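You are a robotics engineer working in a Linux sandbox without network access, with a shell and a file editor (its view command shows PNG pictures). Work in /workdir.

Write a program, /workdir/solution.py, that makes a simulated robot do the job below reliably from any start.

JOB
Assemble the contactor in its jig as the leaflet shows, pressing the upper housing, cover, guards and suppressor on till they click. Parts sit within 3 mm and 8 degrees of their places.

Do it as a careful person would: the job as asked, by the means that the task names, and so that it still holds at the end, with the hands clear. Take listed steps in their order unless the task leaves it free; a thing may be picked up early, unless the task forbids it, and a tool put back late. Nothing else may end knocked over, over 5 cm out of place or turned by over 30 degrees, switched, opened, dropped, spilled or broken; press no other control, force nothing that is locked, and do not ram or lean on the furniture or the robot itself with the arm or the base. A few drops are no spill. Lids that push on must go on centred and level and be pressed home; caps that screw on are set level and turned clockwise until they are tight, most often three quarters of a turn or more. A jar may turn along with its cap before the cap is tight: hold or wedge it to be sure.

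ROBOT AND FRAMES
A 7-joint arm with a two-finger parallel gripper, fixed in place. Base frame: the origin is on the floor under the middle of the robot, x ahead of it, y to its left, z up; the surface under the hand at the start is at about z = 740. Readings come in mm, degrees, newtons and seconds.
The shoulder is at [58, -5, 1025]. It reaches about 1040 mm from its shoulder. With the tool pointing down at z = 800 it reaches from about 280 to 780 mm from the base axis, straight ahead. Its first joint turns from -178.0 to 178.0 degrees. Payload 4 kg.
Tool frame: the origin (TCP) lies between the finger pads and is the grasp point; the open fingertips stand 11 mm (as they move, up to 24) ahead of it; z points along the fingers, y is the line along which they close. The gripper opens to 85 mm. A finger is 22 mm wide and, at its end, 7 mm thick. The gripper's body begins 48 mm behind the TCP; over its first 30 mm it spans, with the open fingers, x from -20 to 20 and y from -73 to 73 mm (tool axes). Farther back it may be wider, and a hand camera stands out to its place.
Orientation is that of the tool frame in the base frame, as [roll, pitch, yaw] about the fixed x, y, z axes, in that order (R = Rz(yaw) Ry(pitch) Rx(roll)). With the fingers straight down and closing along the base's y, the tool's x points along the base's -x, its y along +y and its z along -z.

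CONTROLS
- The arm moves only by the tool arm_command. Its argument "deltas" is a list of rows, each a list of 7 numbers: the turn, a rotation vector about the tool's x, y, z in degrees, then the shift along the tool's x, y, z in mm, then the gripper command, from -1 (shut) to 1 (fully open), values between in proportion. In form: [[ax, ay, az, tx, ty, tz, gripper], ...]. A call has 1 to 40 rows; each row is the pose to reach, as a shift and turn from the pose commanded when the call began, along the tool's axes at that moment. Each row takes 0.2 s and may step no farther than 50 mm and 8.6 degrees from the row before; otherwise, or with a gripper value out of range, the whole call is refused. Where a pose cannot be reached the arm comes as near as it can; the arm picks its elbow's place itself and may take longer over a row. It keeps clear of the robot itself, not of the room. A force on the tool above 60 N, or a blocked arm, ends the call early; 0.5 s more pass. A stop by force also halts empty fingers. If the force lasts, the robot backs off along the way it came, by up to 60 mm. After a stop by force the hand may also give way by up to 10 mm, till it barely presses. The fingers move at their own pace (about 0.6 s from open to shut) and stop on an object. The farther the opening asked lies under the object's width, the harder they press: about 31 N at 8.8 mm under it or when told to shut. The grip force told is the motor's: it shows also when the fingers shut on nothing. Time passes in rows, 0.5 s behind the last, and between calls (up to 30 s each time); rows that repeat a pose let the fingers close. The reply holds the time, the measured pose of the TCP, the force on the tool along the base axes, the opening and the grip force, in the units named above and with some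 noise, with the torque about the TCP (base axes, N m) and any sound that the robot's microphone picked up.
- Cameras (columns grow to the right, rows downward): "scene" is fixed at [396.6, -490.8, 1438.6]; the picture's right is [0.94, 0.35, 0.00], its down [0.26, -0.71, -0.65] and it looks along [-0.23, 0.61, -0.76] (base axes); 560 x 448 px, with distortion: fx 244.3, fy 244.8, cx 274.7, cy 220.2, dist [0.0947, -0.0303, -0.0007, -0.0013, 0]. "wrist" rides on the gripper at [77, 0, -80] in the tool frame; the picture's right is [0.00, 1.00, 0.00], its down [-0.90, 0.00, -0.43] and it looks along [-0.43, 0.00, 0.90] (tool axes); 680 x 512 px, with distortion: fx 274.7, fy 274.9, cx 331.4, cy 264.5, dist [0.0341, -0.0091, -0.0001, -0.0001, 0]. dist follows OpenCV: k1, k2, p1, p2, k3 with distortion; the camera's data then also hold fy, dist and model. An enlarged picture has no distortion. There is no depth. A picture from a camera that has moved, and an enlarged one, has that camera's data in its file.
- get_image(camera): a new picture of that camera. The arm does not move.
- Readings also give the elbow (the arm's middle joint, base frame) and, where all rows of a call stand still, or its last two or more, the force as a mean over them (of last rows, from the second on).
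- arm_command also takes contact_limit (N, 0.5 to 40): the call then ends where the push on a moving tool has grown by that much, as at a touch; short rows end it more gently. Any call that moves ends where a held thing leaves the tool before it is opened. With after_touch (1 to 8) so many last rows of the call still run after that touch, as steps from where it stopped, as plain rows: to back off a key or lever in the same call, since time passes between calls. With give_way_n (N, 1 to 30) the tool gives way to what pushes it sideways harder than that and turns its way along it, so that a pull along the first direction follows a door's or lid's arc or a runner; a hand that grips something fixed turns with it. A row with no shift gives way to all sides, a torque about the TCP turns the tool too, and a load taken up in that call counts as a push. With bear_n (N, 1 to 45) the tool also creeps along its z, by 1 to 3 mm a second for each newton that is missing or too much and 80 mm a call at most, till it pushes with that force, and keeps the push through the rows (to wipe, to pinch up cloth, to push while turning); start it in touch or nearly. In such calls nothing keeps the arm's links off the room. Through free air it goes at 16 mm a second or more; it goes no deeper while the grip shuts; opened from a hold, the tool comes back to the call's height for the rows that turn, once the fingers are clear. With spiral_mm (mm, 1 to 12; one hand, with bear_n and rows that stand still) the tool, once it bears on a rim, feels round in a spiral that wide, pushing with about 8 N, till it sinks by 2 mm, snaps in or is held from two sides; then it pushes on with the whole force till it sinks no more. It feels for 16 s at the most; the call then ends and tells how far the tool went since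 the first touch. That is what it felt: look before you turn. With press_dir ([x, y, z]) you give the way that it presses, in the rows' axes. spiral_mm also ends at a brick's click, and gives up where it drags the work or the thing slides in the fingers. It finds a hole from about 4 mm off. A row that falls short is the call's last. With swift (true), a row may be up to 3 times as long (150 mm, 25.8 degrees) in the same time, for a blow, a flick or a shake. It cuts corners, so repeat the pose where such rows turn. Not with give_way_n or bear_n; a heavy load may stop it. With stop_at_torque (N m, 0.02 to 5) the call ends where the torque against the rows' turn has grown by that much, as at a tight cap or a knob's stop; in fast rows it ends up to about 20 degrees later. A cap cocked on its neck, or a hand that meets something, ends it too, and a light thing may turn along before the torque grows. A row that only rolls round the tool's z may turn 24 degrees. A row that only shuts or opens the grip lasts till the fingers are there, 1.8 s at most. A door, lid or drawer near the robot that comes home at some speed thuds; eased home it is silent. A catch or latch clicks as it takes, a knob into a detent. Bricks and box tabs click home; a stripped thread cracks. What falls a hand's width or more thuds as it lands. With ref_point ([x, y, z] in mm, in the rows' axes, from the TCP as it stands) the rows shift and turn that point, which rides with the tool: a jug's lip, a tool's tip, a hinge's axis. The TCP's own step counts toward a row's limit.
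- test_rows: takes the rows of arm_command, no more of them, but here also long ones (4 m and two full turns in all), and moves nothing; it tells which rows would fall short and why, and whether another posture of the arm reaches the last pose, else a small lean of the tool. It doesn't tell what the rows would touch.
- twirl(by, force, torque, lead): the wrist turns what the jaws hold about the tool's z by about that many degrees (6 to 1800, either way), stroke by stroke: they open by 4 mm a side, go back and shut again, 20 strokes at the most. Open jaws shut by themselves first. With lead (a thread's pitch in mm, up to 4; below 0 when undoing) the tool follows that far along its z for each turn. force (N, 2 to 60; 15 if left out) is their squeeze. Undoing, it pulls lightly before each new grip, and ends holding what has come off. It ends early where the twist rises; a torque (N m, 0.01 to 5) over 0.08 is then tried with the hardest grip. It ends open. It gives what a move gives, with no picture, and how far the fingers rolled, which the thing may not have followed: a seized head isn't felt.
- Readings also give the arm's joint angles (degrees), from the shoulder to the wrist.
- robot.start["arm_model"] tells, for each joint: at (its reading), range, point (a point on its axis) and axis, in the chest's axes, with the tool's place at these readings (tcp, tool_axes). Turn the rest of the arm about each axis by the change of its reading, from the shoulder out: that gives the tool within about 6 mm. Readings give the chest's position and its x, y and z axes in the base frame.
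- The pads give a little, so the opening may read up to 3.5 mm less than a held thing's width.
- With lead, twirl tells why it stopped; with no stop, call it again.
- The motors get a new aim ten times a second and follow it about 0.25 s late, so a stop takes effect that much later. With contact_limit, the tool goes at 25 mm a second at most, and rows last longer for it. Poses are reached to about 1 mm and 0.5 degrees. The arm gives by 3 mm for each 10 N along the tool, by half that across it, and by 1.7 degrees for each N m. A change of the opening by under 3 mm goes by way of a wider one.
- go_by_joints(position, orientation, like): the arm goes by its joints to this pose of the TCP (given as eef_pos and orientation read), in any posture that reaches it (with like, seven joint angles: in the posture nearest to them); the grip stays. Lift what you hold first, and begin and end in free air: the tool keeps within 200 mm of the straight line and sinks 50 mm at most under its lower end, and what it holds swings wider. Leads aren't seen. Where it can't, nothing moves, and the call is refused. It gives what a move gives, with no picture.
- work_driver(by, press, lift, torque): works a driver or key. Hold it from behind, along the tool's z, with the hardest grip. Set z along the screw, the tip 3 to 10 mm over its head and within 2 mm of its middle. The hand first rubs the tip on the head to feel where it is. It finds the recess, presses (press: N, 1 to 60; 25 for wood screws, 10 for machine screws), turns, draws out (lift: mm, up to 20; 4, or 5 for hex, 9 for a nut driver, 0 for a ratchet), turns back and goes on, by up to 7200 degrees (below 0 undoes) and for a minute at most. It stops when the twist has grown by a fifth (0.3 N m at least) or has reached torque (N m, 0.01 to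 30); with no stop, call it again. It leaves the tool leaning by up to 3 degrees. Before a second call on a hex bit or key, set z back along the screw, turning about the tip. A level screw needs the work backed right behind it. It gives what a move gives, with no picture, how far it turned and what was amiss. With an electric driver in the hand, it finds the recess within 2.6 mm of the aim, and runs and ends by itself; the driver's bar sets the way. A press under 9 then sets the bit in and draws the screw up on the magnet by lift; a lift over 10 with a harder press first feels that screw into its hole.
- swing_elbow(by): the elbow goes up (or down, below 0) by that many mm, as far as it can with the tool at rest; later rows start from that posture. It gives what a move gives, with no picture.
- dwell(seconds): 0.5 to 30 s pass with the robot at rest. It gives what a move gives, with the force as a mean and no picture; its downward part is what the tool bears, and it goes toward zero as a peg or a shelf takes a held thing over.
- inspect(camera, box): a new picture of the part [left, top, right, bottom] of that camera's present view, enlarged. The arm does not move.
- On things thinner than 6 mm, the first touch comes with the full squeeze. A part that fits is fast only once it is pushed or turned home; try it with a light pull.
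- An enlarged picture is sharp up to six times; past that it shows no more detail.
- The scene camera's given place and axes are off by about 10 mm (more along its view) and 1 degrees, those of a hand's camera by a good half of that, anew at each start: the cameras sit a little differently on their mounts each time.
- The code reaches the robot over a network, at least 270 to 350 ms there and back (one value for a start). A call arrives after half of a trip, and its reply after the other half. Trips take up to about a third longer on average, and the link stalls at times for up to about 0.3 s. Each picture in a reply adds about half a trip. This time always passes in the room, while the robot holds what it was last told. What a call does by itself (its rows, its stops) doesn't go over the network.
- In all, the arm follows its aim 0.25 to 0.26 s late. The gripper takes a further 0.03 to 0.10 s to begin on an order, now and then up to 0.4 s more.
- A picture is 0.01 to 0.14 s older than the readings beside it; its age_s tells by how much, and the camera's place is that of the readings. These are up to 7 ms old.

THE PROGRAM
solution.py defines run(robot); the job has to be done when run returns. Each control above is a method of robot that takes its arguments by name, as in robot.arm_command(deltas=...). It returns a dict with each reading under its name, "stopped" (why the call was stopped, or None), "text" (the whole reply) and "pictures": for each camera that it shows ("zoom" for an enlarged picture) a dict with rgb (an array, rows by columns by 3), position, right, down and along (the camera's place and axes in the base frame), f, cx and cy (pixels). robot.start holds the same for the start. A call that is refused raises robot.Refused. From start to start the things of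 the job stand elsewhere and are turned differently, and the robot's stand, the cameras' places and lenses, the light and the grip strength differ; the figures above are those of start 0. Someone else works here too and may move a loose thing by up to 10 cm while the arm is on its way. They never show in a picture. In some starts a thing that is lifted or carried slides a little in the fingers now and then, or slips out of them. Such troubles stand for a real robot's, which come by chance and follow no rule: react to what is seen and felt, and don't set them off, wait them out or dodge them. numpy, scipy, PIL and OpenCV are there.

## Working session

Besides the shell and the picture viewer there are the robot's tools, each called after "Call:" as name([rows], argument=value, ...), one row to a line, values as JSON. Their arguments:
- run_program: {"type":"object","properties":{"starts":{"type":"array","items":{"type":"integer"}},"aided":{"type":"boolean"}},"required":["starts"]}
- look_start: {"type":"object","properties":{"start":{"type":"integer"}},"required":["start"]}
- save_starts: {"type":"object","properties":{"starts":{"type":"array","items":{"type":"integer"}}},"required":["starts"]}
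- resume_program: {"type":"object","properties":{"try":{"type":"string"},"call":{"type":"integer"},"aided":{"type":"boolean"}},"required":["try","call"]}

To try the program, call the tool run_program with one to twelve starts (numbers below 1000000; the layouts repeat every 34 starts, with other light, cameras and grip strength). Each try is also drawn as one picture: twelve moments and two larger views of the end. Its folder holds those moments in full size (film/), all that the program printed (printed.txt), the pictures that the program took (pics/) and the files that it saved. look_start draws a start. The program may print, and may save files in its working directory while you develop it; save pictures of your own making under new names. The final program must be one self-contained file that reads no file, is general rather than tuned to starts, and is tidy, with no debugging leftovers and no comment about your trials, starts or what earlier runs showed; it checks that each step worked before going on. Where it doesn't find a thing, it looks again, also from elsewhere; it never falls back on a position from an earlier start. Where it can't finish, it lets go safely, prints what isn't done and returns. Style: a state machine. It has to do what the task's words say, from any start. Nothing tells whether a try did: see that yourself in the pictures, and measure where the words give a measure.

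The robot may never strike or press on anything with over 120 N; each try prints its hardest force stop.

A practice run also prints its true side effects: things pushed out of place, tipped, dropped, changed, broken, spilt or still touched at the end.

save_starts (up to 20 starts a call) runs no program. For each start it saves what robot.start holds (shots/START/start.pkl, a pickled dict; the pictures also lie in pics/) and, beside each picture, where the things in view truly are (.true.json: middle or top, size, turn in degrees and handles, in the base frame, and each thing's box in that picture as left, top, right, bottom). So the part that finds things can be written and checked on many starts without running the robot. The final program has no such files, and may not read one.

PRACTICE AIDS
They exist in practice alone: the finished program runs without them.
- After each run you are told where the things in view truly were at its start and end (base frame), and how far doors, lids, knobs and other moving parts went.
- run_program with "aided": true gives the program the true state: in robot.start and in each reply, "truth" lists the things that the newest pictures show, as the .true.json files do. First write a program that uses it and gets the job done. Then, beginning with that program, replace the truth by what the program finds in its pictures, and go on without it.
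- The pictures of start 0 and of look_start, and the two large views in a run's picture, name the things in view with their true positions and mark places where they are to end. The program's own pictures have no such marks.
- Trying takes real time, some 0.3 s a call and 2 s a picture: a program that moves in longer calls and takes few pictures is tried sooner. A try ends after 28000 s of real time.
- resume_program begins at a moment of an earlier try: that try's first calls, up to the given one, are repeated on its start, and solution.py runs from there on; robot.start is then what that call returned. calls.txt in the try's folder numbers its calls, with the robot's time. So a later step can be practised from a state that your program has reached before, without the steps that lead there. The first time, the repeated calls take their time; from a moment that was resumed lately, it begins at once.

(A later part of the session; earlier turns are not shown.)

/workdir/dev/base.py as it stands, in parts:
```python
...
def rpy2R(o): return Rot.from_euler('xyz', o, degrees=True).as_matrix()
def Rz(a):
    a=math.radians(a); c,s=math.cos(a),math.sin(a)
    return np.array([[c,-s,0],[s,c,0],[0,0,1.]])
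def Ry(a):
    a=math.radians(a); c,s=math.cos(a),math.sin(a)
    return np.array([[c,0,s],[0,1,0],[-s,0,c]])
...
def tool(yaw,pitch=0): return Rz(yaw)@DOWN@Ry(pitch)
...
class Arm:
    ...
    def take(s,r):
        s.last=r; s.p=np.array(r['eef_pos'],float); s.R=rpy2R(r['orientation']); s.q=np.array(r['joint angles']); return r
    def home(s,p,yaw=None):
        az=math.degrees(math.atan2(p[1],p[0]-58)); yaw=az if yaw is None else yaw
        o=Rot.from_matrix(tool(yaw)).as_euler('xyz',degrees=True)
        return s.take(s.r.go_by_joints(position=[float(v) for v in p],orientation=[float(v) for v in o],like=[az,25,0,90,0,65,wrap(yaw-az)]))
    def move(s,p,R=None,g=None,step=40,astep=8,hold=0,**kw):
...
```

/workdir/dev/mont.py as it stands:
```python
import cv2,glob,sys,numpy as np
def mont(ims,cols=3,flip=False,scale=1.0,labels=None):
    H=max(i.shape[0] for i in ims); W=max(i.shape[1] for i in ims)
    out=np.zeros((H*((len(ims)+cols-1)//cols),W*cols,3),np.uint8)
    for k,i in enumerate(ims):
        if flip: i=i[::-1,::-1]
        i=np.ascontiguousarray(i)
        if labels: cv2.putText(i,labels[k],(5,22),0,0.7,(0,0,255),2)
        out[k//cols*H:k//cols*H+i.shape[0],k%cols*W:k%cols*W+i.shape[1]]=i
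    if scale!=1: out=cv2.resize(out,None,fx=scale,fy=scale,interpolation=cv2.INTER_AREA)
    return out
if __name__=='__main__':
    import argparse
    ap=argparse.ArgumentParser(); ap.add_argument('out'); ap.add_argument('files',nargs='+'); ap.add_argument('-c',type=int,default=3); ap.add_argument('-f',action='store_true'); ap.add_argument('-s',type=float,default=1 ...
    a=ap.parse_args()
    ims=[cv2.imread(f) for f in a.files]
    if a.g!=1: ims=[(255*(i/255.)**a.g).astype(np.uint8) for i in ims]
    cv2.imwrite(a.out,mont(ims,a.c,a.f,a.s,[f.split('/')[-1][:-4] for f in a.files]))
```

View /workdir/pics/m1.png

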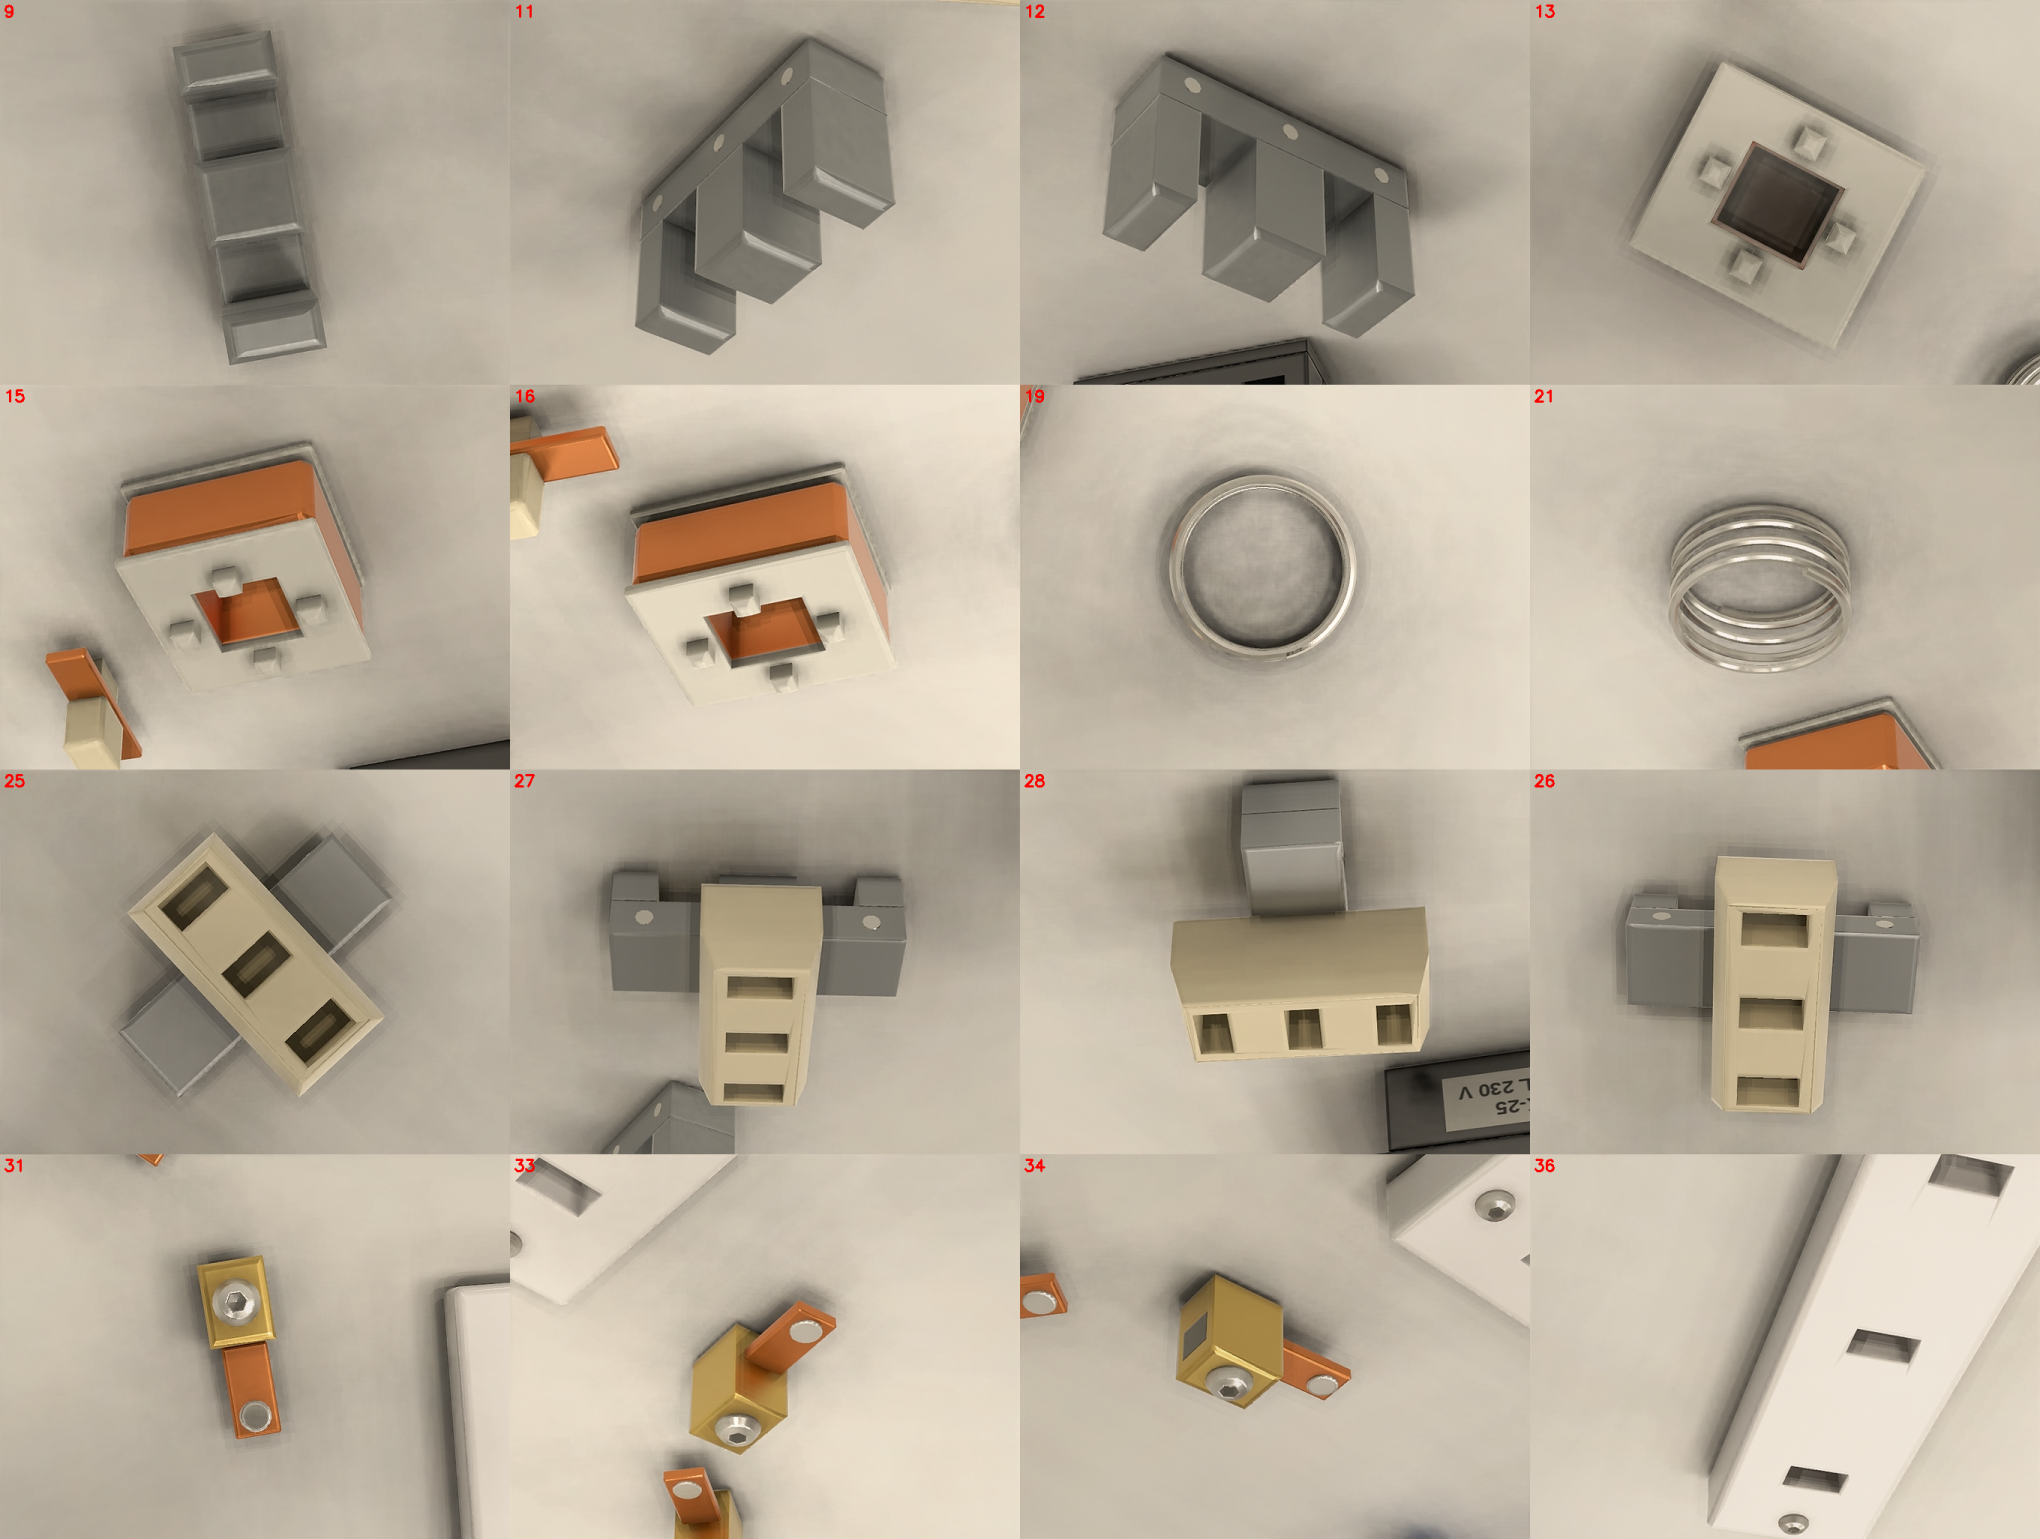

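View /workdir/pics/m.png

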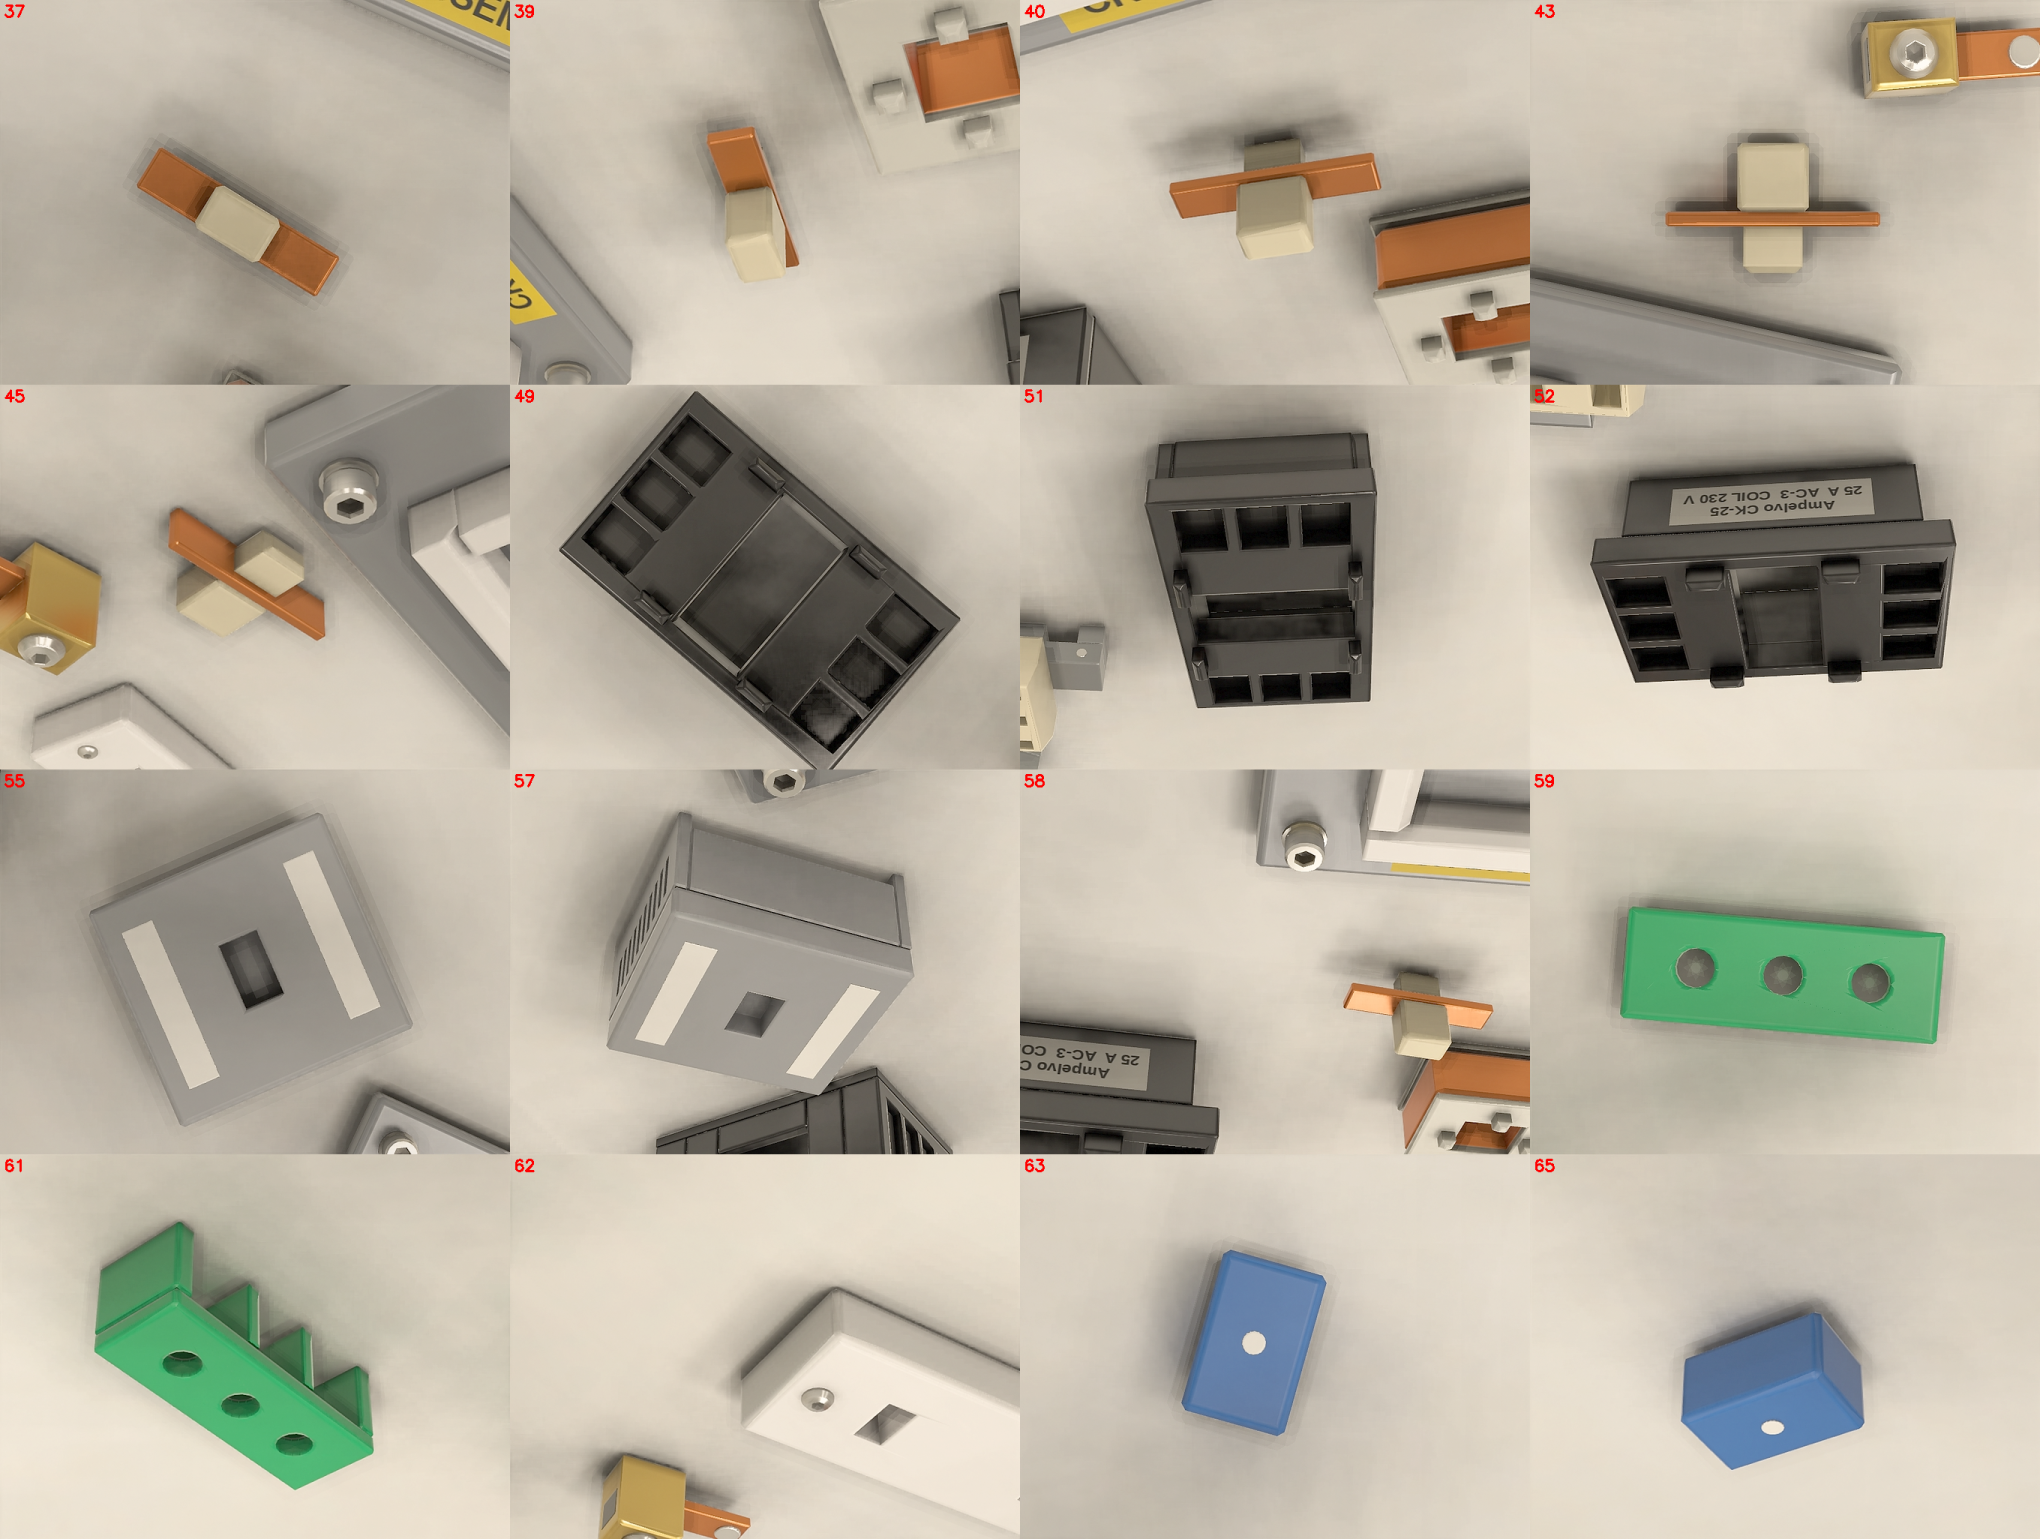

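```bash
cd /workdir; cat > dev/t2.py <<'EOF'
import sys; sys.path.insert(0,'dev')
from base import *
np.set_printoptions(precision=3,suppress=True,linewidth=200)
V=pickle.load(open('runs/009_start0/views.pkl','rb'))
o=[]
for v in V:
    R=rpy2R(v['orientation']); p=np.array(v['eef_pos'])
    M=np.array([v['right'],v['down'],v['along']]).T
    o.append(np.r_[R.T@(v['position']-p),Rot.from_matrix(R.T@M).as_euler('xyz',degrees=True)])
o=np.array(o); print(o[:12]); print(np.median(o,0),o.std(0))
print({k:v for k,v in V[0].items() if k!='rgb'})
EOF
python3 dev/t2.py
cat dev/base.py > solution.py; cat >> solution.py <<'EOF'
def look(a,robot,P,yaw,dist,size,tilt=0,off=0):
    az=math.degrees(math.atan2(P[1],P[0]-58))
    R=tool(yaw+az,tilt)
    d=R@Ry(off)@a.along
    p=np.array(P)-dist*d-R@a.cam
    r=a.move(p,R,hold=2)
    r=a.take(robot.dwell(seconds=0.5))
    if np.linalg.norm(a.p-p)>8: print('short',P,yaw,tilt)
    h=size/dist*275/2; cy=264-275*math.tan(math.radians(off))
    q=robot.inspect(camera='wrist',box=[int(331-h*1.33),int(cy-h),int(331+h*1.33),int(cy+h)])
    return dict(q['pictures']['zoom'],eef_pos=r['eef_pos'],orientation=r['orientation'],q=r['joint angles'],keys=list(q.keys()))
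def run(robot):
    a=Arm(robot)
    w=robot.start['pictures']['wrist']
    a.cam=a.R.T@(w['position']-a.p); a.along=a.R.T@w['along']
    a.home([500,0,1000])
    out=[]
    P=[585,160,748]
    for yaw,tilt,off,dist in ((0,0,25,200),(0,0,0,230),(0,25,0,230),(-60,0,10,230),(-130,0,10,230),(-130,-20,0,250),(-90,20,0,250),(0,0,20,380),(60,0,10,230),(130,0,10,230),(130,-20,0,250),(90,20,0,250),(90,0,20,330)):
        z=look(a,robot,P,yaw,dist,150,tilt,off); z['name']='jig'; out.append(z)
    a.move([500,0,1000],tool(0))
    for g in (1,0,-0.5,-1):
        r=a.move(a.p,a.R,g,hold=3)
        z=robot.inspect(camera='wrist',box=[160,256,500,512])['pictures']['zoom']
        out.append(dict(z,name='finger',w=r['gripper_width'],eef_pos=r['eef_pos'],orientation=r['orientation']))
    z=robot.get_image(camera='wrist')['pictures']['wrist']; out.append(dict(z,name='full'))
    z=robot.inspect(camera='wrist',box=[0,0,680,512])['pictures']['zoom']; out.append(dict(z,name='full'))
    pickle.dump(out,open('views.pkl','wb'))
EOF
```

```text
[[ 77.154  -0.207 -80.25  -25.435  -0.024  90.038]
 [ 76.233   0.644 -80.266 -25.529  -0.003  89.972]
 [ 76.436   0.236 -79.911 -25.556   0.034  90.001]
 [ 76.588  -0.248 -80.467 -25.529  -0.086  90.027]
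 [ 76.632  -0.198 -80.158 -25.529  -0.094  90.027]
 [ 76.475   0.193 -80.933 -25.488  -0.198  90.032]
 [ 77.178  -0.765 -80.377 -25.492   0.003  90.093]
 [ 76.476   0.041 -79.907 -25.584  -0.006  90.022]
 [ 76.277  -0.282 -80.279 -25.474  -0.141  90.063]
 [ 77.475  -0.581 -80.314 -25.432  -0.025  90.118]
 [ 76.402   0.169 -80.334 -25.538  -0.055  89.967]
 [ 76.1     0.431 -80.127 -25.48    0.021  90.008]]
[ 76.632  -0.207 -80.203 -25.495  -0.027  90.03 ] [0.411 0.471 0.26  0.046 0.06  0.04 ]
{'position': array([589.7, 164.6, 948.3]), 'right': array([ 0.292, -0.956,  0.003]), 'down': array([-0.956, -0.292,  0.006]), 'along': array([-0.005, -0.004, -1.   ]), 'f': 790.9, 'cx': 342.4, 'cy': 259.3, 'age_s': 0.128, 'eef_pos': [555.6, 153.6, 842.9], 'orientation': [179.8, -25.1, 17.1], 'name': 'jig'}
```

Call:
run_program(starts=[0], aided=true)

```text
start 0: the program ran to its end; ended at 83 s after 51 calls; force stops 0; side effects: none; picture: runs/010_start0/film.png
truly, at the start (base frame, mm): lower housing middle [681.0, 383.0, 763.0], turned -169.0 degrees; magnet core middle [575.0, 402.0, 755.0], turned 48.0 degrees; copper coil middle [459.0, 169.0, 751.0], turned 175.0 degrees; return spring middle [442.0, 103.0, 747.0], turned 30.0 degrees; contact carrier middle [534.0, 324.0, 757.0], turned -13.0 degrees; brass terminal middle [349.0, 69.0, 748.0], turned 99.0 degrees; brass terminal middle [429.0, -124.0, 748.0], turned 33.0 degrees; brass terminal middle [599.0, -40.0, 748.0], turned 5.0 degrees; brass terminal middle [644.0, -17.0, 748.0], turned 52.0 degrees; brass terminal middle [697.0, 110.0, 748.0], turned 106.0 degrees; brass terminal middle [553.0, -175.0, 748.0], turned 49.0 degrees; contact bridge middle [502.0, 196.0, 751.0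], turned 82.0 degrees; contact bridge middle [352.0, 161.0, 751.0], turned 45.0 degrees; contact bridge middle [666.0, 134.0, 744.0], turned 102.0 degrees; upper housing middle [447.0, 288.0, 758.0], turned 86.0 degrees; arc cover middle [659.0, 279.0, 755.0], turned -132.0 degrees
truly, at the end (base frame, mm): lower housing middle [681.0, 383.0, 763.0], turned -169.0 degrees; copper coil middle [459.0, 169.0, 751.0], turned 175.0 degrees; return spring middle [442.0, 103.0, 747.0], turned 30.0 degrees; contact carrier middle [534.0, 324.0, 757.0], turned -13.0 degrees; brass terminal middle [349.0, 69.0, 748.0], turned 99.0 degrees; brass terminal middle [429.0, -124.0, 748.0], turned 33.0 degrees; brass terminal middle [599.0, -40.0, 748.0], turned 5.0 degrees; brass terminal middle [644.0, -17.0, 748.0], turned 52.0 degrees; brass terminal middle [697.0, 110.0, 748.0], turned 106.0 degrees; brass terminal middle [553.0, -175.0, 748.0], turned 49.0 degrees; contact bridge middle [502.0, 196.0, 751.0], turned 82.0 degrees; contact bridge middle [352.0, 161.0, 751.0], turned 45.0 degrees; contact bridge middle [666.0, 134.0, 744.0], turned 102.0 degrees; upper housing middle [447.0, 288.0, 758.0], turned 86.0 degrees; arc cover middle [659.0, 279.0, 755.0], turned -132.0 degrees; finger guard middle [729.0, -161.0, 749.0], turned -18.0 degrees
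```

```bash
cd /workdir; cat > dev/t2.py <<'EOF'
import sys; sys.path.insert(0,'dev')
from base import *
from mont import mont
from scipy.optimize import least_squares
np.set_printoptions(precision=3,suppress=True,linewidth=200)
V=pickle.load(open('runs/010_start0/views.pkl','rb'))
print(V[0]['keys'])
J=[v for v in V if v['name']=='jig']
obs=[]
for v in J:
    R=rpy2R(v['orientation']); p=np.array(v['eef_pos'])
    M=np.array([v['right'],v['down'],v['along']]).T
    print(np.r_[R.T@(v['position']-p),Rot.from_matrix(R.T@M).as_euler('xyz',degrees=True)])
    im=v['rgb'].astype(np.float32)
    y=(im[...,0]+im[...,1])/2-im[...,2]
    m=((y>55)&(im[...,1]>0.78*im[...,0])).astype(np.uint8)
    cs,_=cv2.findContours(m,cv2.RETR_EXTERNAL,cv2.CHAIN_APPROX_NONE)
    c=max(cs,key=cv2.contourArea)
    h=cv2.convexHull(c)
    for e in (2,3,4,6):
        q=cv2.approxPolyDP(h,e,True)[:,0].astype(float)
        if len(q)==4: break
    lines=[]
    from scipy.ndimage import map_coordinates as mc
    for i in range(4):
        a,b=q[i],q[(i+1)%4]; t=(b-a)/np.linalg.norm(b-a); n=np.array([t[1],-t[0]])
        P=a+np.linspace(.15,.85,30)[:,None]*(b-a); s=np.arange(-3,3.01,.1)
        S=P[:,None]+s[None,:,None]*n
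        pr=mc(y,[S[...,1],S[...,0]],order=1); pr=(pr-pr[:,-1:])/(pr[:,:1]-pr[:,-1:])
        off=pr.sum(1)*.1-3.05
        Q=P+off[:,None]*n
        l=cv2.fitLine(Q.astype(np.float32),cv2.DIST_HUBER,0,.01,.01)[:,0]
        lines.append([l[1],-l[0],l[0]*l[3]-l[1]*l[2]])
    cor=np.array([np.cross(lines[i-1],lines[i]) for i in range(4)]); cor=cor[:,:2]/cor[:,2:]
    d=(M@np.c_[(cor-[v['cx'],v['cy']])/v['f'],np.ones(4)].T).T
    W=v['position']+d*((746-v['position'][2])/d[:,2:])
    c=W.mean(0); k=np.lexsort([(W[:,0]>c[0]),(W[:,1]>c[1])])
    obs.append((M,np.array(v['position']),v,cor[k],W[k]))
def res(x):
    dR=Rot.from_rotvec(x[:3],degrees=True).as_matrix(); dt=x[3:6]
    P=np.array([[sx*x[10]/2,sy*x[11]/2,0] for sy in(-1,1) for sx in (-1,1)])@Rz(x[9]).T+x[6:9]
    o=[]
    for M,C,v,cor,W in obs:
        Q=(P-(C+M@dt))@(M@dR)
        o.append(((Q[:,:2]/Q[:,2:]*v['f']+[v['cx'],v['cy']])-cor)*Q[:,2:]/v['f'])
    return np.array(o).ravel()
x0=np.r_[np.zeros(6),np.mean([o[4].mean(0) for o in obs],0),0,8,70]
r=least_squares(res,x0); print(r.x); print(r.fun.reshape(-1,8))
cv2.imwrite('pics/m.png',mont([(255*(v['rgb'][...,::-1]/255.)**.6).astype(np.uint8) for v in V[-6:]],3,scale=0.8))
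print([v['w'] for v in V[-6:-2]],[(v['f'],v['cx'],v['cy'],v['rgb'].shape) for v in V[-3:]])
EOF
python3 dev/t2.py
```

```text
['stopped', 'text', '2.49 times; it has an f, cx and cy of its own', 'truth', 'pictures']
[ 76.872  -0.405 -80.067 -25.448  -0.081  89.978]
[ 76.959  -0.692 -80.267 -25.439  -0.087  89.989]
[ 76.984  -0.648 -80.424 -25.391  -0.086  90.009]
[ 76.568  -0.455 -79.933 -25.54   -0.036  90.049]
[ 76.565   0.34  -80.5   -25.525  -0.031  89.99 ]
[ 76.293   0.181 -79.976 -25.54    0.035  90.006]
[ 76.428  -0.01  -80.505 -25.572   0.003  90.009]
[ 76.739  -0.599 -80.467 -25.447  -0.012  89.997]
[ 76.993  -0.187 -80.304 -25.447  -0.043  90.014]
[ 77.324   0.209 -80.136 -25.471   0.086  90.081]
[ 77.211   0.484 -80.3   -25.475   0.03   90.093]
[ 77.769  -0.038 -80.028 -25.439  -0.002  90.065]
[ 77.455   0.126 -80.035 -25.468   0.041  90.022]
[ 24.796  24.149 -30.705  -3.913  -2.463 199.325 573.719 157.761 768.64   43.247   0.218  12.649]
[[ 48.367 -55.429  48.289 -55.276  38.319 -57.541  38.321 -57.528]
 [ -5.681  23.082  -6.869  24.763 -18.374  23.911 -10.712  -8.329]
 [ -2.17   17.02   -2.227  16.994 -13.213  16.06  -13.184  15.822]
 [ 16.082  -6.524  16.556  -5.959  14.607  -1.806  15.09   -1.394]
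 [ 14.533 -13.92   15.332 -14.28   17.323 -10.812  18.12  -11.101]
 [-14.384  24.405 -13.754  24.247 -11.258  29.921 -10.614  29.808]
 [ -8.414  15.253  -7.54   15.538  -5.924  19.208  -5.164  19.478]
 [-22.166   3.104 -23.426   6.98    0.825  11.167  -0.09   15.264]
 [  4.636 -15.068   4.115 -14.996   1.932 -20.971   1.413 -20.863]
 [  8.242 -17.488   7.882 -18.032  10.769 -20.457  10.396 -21.26 ]
 [-26.33   20.314 -26.68   20.015 -21.837  15.401 -22.083  15.046]
 [-18.39   10.919 -18.863  10.735 -19.222   5.464 -19.835   5.258]
 [  8.948 -11.107   5.647 -12.15    3.321   8.519  -0.658   8.591]]
[85.2, 42.3, 21.6, 0.1] [(555.7, 342.6, 20.1, (513, 680, 3)), (274.7, 331.4, 264.5, (512, 680, 3)), (281.7, 331.2, 264.8, (513, 680, 3))]
```

View /workdir/pics/m.png

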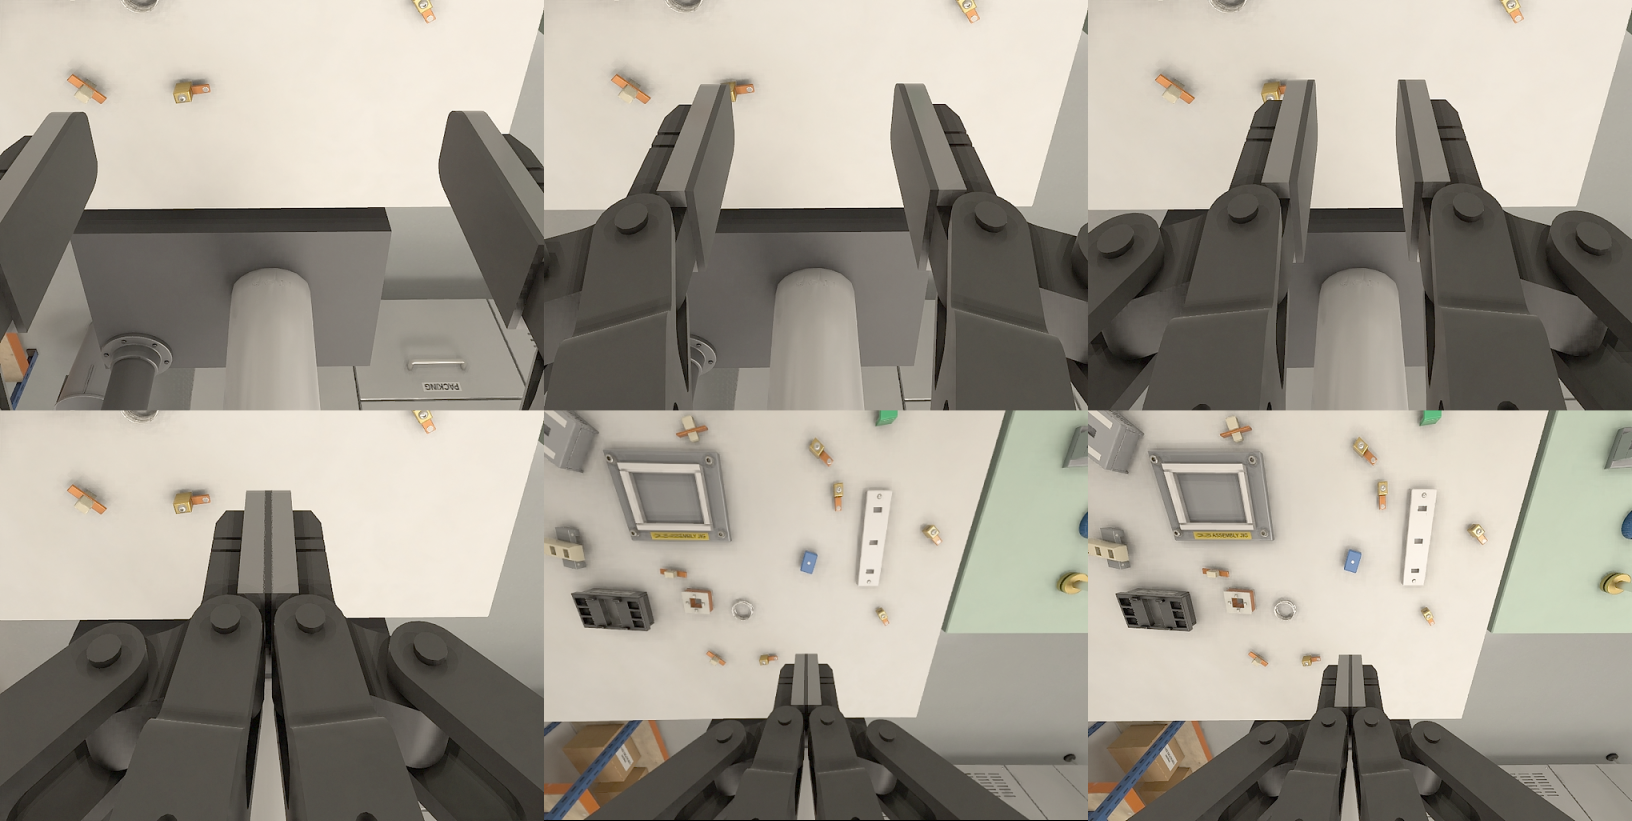

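```bash
cd /workdir; python3 - <<'EOF'
s=open('dev/t2.py').read()
s=s.replace("    print(np.r_[R.T@(v['position']-p),Rot.from_matrix(R.T@M).as_euler('xyz',degrees=True)])\n","")
s=s.replace("    cs,_=cv2","    m=cv2.morphologyEx(m,cv2.MORPH_CLOSE,np.ones((5,5),np.uint8))\n    cs,_=cv2")
s=s.replace("c=max(cs,key=cv2.contourArea)","c=max(cs,key=lambda c:cv2.arcLength(cv2.convexHull(c),True))")
s=s.replace("    obs.append(","    print(W[k][:,:2].ravel()); dbg.append(cv2.polylines(v['rgb'][...,::-1].copy(),[cor.astype(np.int32)],True,(0,0,255)))\n    obs.append(").replace("obs=[]","obs=[];dbg=[]")
s=s[:s.index("cv2.imwrite")]+"cv2.imwrite('pics/m.png',mont(dbg,5,scale=.5))\n"
open('dev/t2.py','w').write(s)
EOF
python3 dev/t2.py
```

```text
['stopped', 'text', '2.49 times; it has an f, cx and cy of its own', 'truth', 'pictures']
[547.378 137.837 556.759 137.984 547.397 218.029 556.846 218.177]
[ 373.428  168.348  541.393  137.309  542.704  216.915 1181.808  206.049]
[544.279 137.023 553.559 137.189 543.786 217.22  553.09  217.207]
[547.276 137.042 556.25  137.054 547.187 216.76  556.391 217.188]
[548.472 134.201 557.709 134.443 548.43  213.826 557.757 214.191]
[549.873 138.491 559.229 138.456 550.482 218.999 560.01  218.989]
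[548.027 136.746 557.132 136.717 547.999 216.402 557.363 216.359]
[545.623 139.758 554.674 139.725 545.696 217.983 554.919 217.977]
[542.33  134.928 551.707 134.848 543.014 214.786 552.212 214.625]
[544.304 132.356 553.29  132.209 544.598 212.168 554.051 211.896]
[547.992 129.236 557.5   129.187 548.1   209.714 557.465 209.735]
[542.751 133.248 552.04  133.15  543.097 212.882 552.377 212.787]
[542.417 135.414 551.668 135.423 542.728 210.354 552.003 213.196]
[ 24.796  24.149 -30.705  -3.913  -2.463 199.325 573.719 157.761 768.64   43.247   0.218  12.649]
[[ 48.367 -55.429  48.289 -55.276  38.319 -57.541  38.321 -57.528]
 [ -5.681  23.082  -6.869  24.763 -18.374  23.911 -10.712  -8.329]
 [ -2.17   17.02   -2.227  16.994 -13.213  16.06  -13.184  15.822]
 [ 16.082  -6.524  16.556  -5.959  14.607  -1.806  15.09   -1.394]
 [ 14.533 -13.92   15.332 -14.28   17.323 -10.812  18.12  -11.101]
 [-14.384  24.405 -13.754  24.247 -11.258  29.921 -10.614  29.808]
 [ -8.414  15.253  -7.54   15.538  -5.924  19.208  -5.164  19.478]
 [-22.166   3.104 -23.426   6.98    0.825  11.167  -0.09   15.264]
 [  4.636 -15.068   4.115 -14.996   1.932 -20.971   1.413 -20.863]
 [  8.242 -17.488   7.882 -18.032  10.769 -20.457  10.396 -21.26 ]
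 [-26.33   20.314 -26.68   20.015 -21.837  15.401 -22.083  15.046]
 [-18.39   10.919 -18.863  10.735 -19.222   5.464 -19.835   5.258]
 [  8.948 -11.107   5.647 -12.15    3.321   8.519  -0.658   8.591]]
```

View /workdir/pics/m.png

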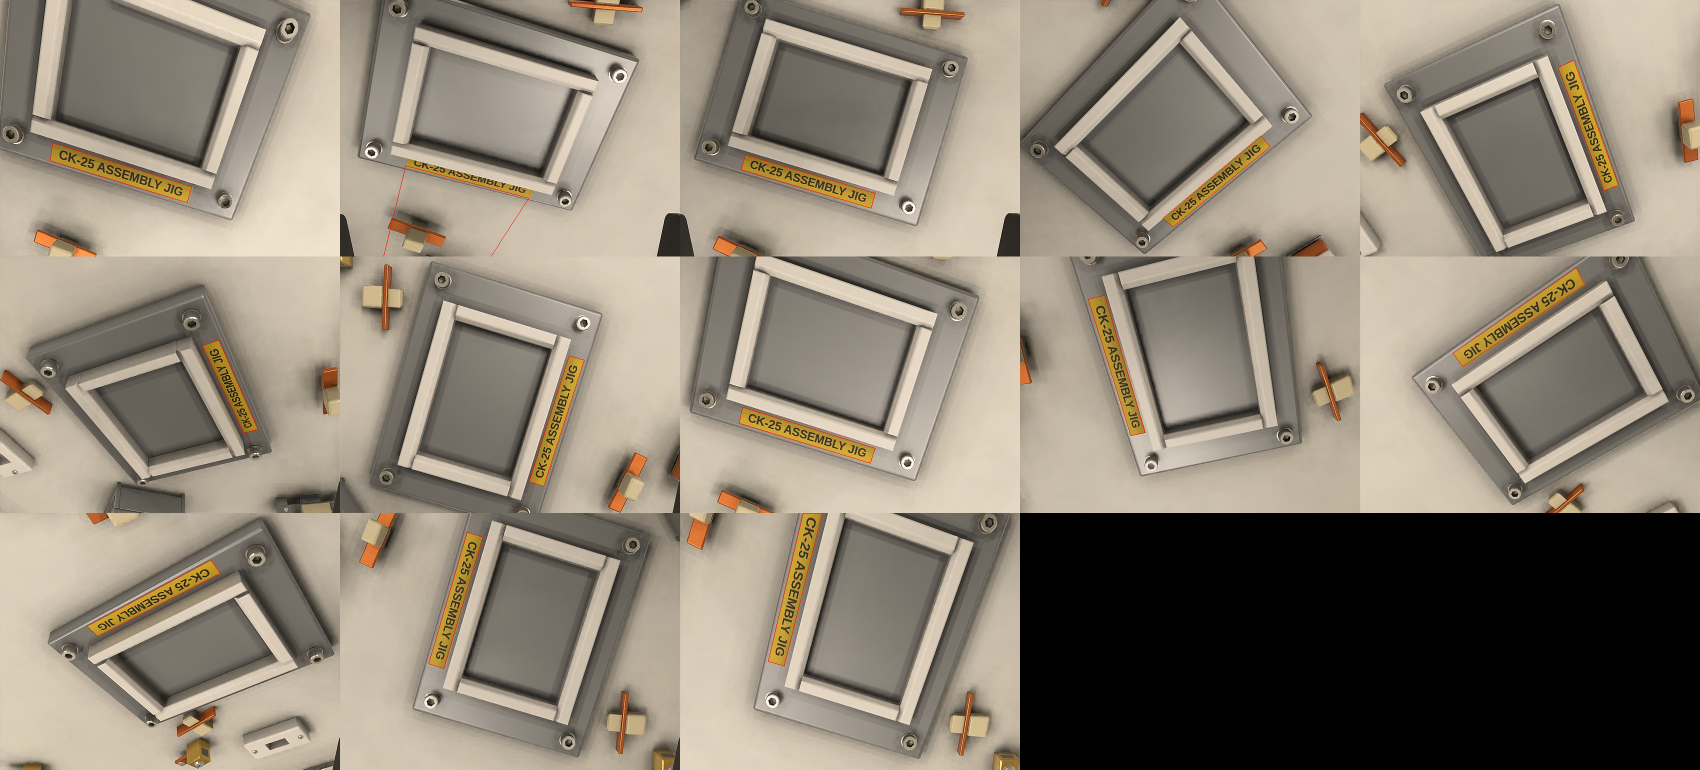

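```bash
cd /workdir; cat >> dev/t2.py <<'EOF'
print('-----')
obs0=[o for i,o in enumerate(obs) if i not in (1,12)]
obs=obs0
x0=np.r_[np.zeros(6),545,176,746,0,9,78]
r=least_squares(res,x0); print('camera data',r.x,r.fun.std()); print(r.fun.reshape(-1,8))
pickle.dump(r.x,open('dev/cal0.pkl','wb'))
Mt=Rot.from_euler('xyz',[-25.48,0,90],degrees=True).as_matrix()
obs=[(rpy2R(v['orientation'])@Mt,np.array(v['eef_pos'])+rpy2R(v['orientation'])@[77,0,-80.2],v,cor,W) for M,C,v,cor,W in obs0]
r=least_squares(res,x0); print('tool reading',r.x,r.fun.std()); print(r.fun.reshape(-1,8))
EOF
python3 dev/t2.py | sed -n '/-----/,$p'
```

```text
-----
camera data [  0.318   0.624   0.074   0.214   0.775   6.932 551.811 174.02  750.406  -0.035   8.847  75.93 ] 0.14008671973775738
[[-0.151  0.101 -0.005  0.193 -0.162 -0.096  0.024  0.042]
 [-0.182  0.109 -0.034  0.116  0.047 -0.133  0.059 -0.172]
 [ 0.096  0.227 -0.037  0.004 -0.094  0.302  0.154 -0.012]
 [ 0.288 -0.028  0.168 -0.26  -0.052  0.072 -0.105 -0.227]
 [ 0.028  0.02   0.037  0.05  -0.041 -0.081  0.117 -0.083]
 [-0.157 -0.157 -0.28  -0.172 -0.071 -0.232  0.007 -0.148]
 [-0.022  0.08  -0.006  0.021  0.049 -0.027  0.069  0.077]
 [ 0.077 -0.144  0.02  -0.205 -0.213 -0.17  -0.134 -0.324]
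 [ 0.049  0.058  0.315  0.251 -0.006  0.068  0.096 -0.229]
 [ 0.036  0.116 -0.067  0.044  0.117  0.044  0.022  0.057]
 [ 0.074  0.284  0.111  0.186 -0.127  0.227 -0.112  0.149]]
tool reading [  0.304   0.641   0.165   0.008   0.662   7.407 551.983 173.308 749.898  -0.105   8.846  75.92 ] 0.13395722702504212
[[-0.058 -0.011  0.082  0.089 -0.05  -0.128  0.131  0.011]
 [-0.211 -0.012 -0.069 -0.007 -0.058 -0.179 -0.053 -0.227]
 [-0.093  0.059 -0.214 -0.16  -0.256  0.101 -0.    -0.212]
 [ 0.185 -0.186  0.056 -0.408 -0.108 -0.007 -0.167 -0.294]
 [ 0.051  0.027  0.061  0.06  -0.024 -0.047  0.134 -0.044]
 [ 0.014  0.127 -0.109  0.115  0.121  0.089  0.195  0.174]
 [-0.006  0.024  0.01  -0.038  0.018 -0.065  0.037  0.032]
 [ 0.107  0.266  0.046  0.202 -0.175  0.293 -0.096  0.141]
 [ 0.083  0.001  0.337  0.196  0.037  0.141  0.126 -0.156]
 [ 0.077  0.    -0.038 -0.07   0.209  0.02   0.099  0.034]
 [-0.047  0.088 -0.009 -0.005 -0.198  0.017 -0.18  -0.052]]
```

```bash
cd /workdir; cat > dev/rect.py <<'EOF'
import sys; sys.path.insert(0,'/workdir/dev')
from base import *
from mont import mont
CAL=np.array([0.304,0.641,0.165,0.008,0.662,7.407])
Mt=Rot.from_euler('xyz',[-25.48,0,90],degrees=True).as_matrix()
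def cam(v):
    R=rpy2R(v['orientation']); M=R@Mt
    return np.array(v['eef_pos'])+R@[77,0,-80.2]+M@CAL[3:], M@Rot.from_rotvec(CAL[:3],degrees=True).as_matrix()
def rect(v,pose,axis,val,ur,vr,k=8,g=0.6,tag=''):
    C,M=cam(v)
    us=np.arange(ur[0]*k,ur[1]*k+1)/k; vs=np.arange(vr[1]*k,vr[0]*k-1,-1)/k
    U,W=np.meshgrid(us,vs); Z=np.full_like(U,val)
    P=np.stack({'z':(U,W,Z),'y':(U,Z,W),'x':(Z,U,W)}[axis],-1)
    P=P@Rz(pose[3]).T+pose[:3]
    Q=(P-C)@M
    im=cv2.remap(v['rgb'][...,::-1].copy(),(Q[...,0]/Q[...,2]*v['f']+v['cx']).astype(np.float32),(Q[...,1]/Q[...,2]*v['f']+v['cy']).astype(np.float32),cv2.INTER_CUBIC)
    im=(255*(im/255.)**g).astype(np.uint8); o=im.copy()
    for u in range(int(np.ceil(ur[0]/5))*5,int(ur[1])+1,5):
        x=int((u-ur[0])*k); cv2.line(o,(x,0),(x,o.shape[0]),(255,0,0) if u%10 else (0,0,255),1)
    for w in range(int(np.ceil(vr[0]/5))*5,int(vr[1])+1,5):
        y=int((vr[1]-w)*k); cv2.line(o,(0,y),(o.shape[1],y),(255,0,0) if w%10 else (0,0,255),1)
    im=cv2.addWeighted(im,.72,o,.28,0)
    for u in range(int(np.ceil(ur[0]/10))*10,int(ur[1])+1,10): cv2.putText(im,str(u),(int((u-ur[0])*k)-8,im.shape[0]-3),0,.4,(0,0,255),1)
    for w in range(int(np.ceil(vr[0]/10))*10,int(vr[1])+1,10): cv2.putText(im,str(w),(0,int((vr[1]-w)*k)+4),0,.4,(0,0,255),1)
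    cv2.putText(im,f'{tag} {axis}={val}',(30,14),0,.5,(0,120,0),2)
    return im
def pack(ims,W=2000):
    x=y=h=0; pos=[]
    for i in ims:
        if x+i.shape[1]>W: x=0;y+=h+4;h=0
        pos.append((x,y)); x+=i.shape[1]+4; h=max(h,i.shape[0])
    out=np.zeros((y+h,W,3),np.uint8)
    for (x,y),i in zip(pos,ims): out[y:y+i.shape[0],x:x+i.shape[1]]=i
    return out
POSE=dict(jig=[594.5,173.3,740,-90],lower=[681,383,740,-169],core=[575,402,740,48],coil=[459,169,740,175],spring=[442,103,740,30],carrier=[534,324,740,-13],terminal=[599,-40,740,5],bridge=[502,196,740,82],bridge2=[666,134,740,102],upper=[447,288,740,86],cover=[659,279,740,-132],guard=[729,-161,740,-18],supp=[519,-2,740,-16])
POSE={k:np.array(v,float) for k,v in POSE.items()}
V=pickle.load(open('/workdir/runs/009_start0/views.pkl','rb'))
def R_(i,axis,val,ur,vr,k=8,g=0.6):
    v=V[i]; p=POSE[v['name']]; C,M=cam(v); c=Rz(-p[3])@(C-p[:3])
    if val=='auto': pass
    if axis!='z': val=abs(val)*np.sign(c['xy'.index(axis)])
    return rect(v,p,axis,val,ur,vr,k,g,str(i))
EOF
cat > dev/t1.py <<'EOF'
from rect import *
ims=[R_(0,'z',10,(-66,66),(-54,54),6),R_(0,'z',20,(-52,52),(-40,40),6),R_(3,'y',35,(-52,52),(-4,26),5),
R_(6,'z',46,(-42,42),(-30,30),8,.45),R_(6,'z',38,(-42,42),(-30,30),8,.45),R_(7,'y',27,(-40,40),(-4,50),8,.45),
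R_(49,'z',31,(-48,48),(-30,30),8,.45),R_(52,'y',27,(-48,48),(-4,40),8,.45),R_(51,'x',45,(-30,30),(10,40),7,.45)]
cv2.imwrite('pics/m.png',pack(ims,2020))
EOF
python3 dev/t1.py
```

```text
(no output)
```

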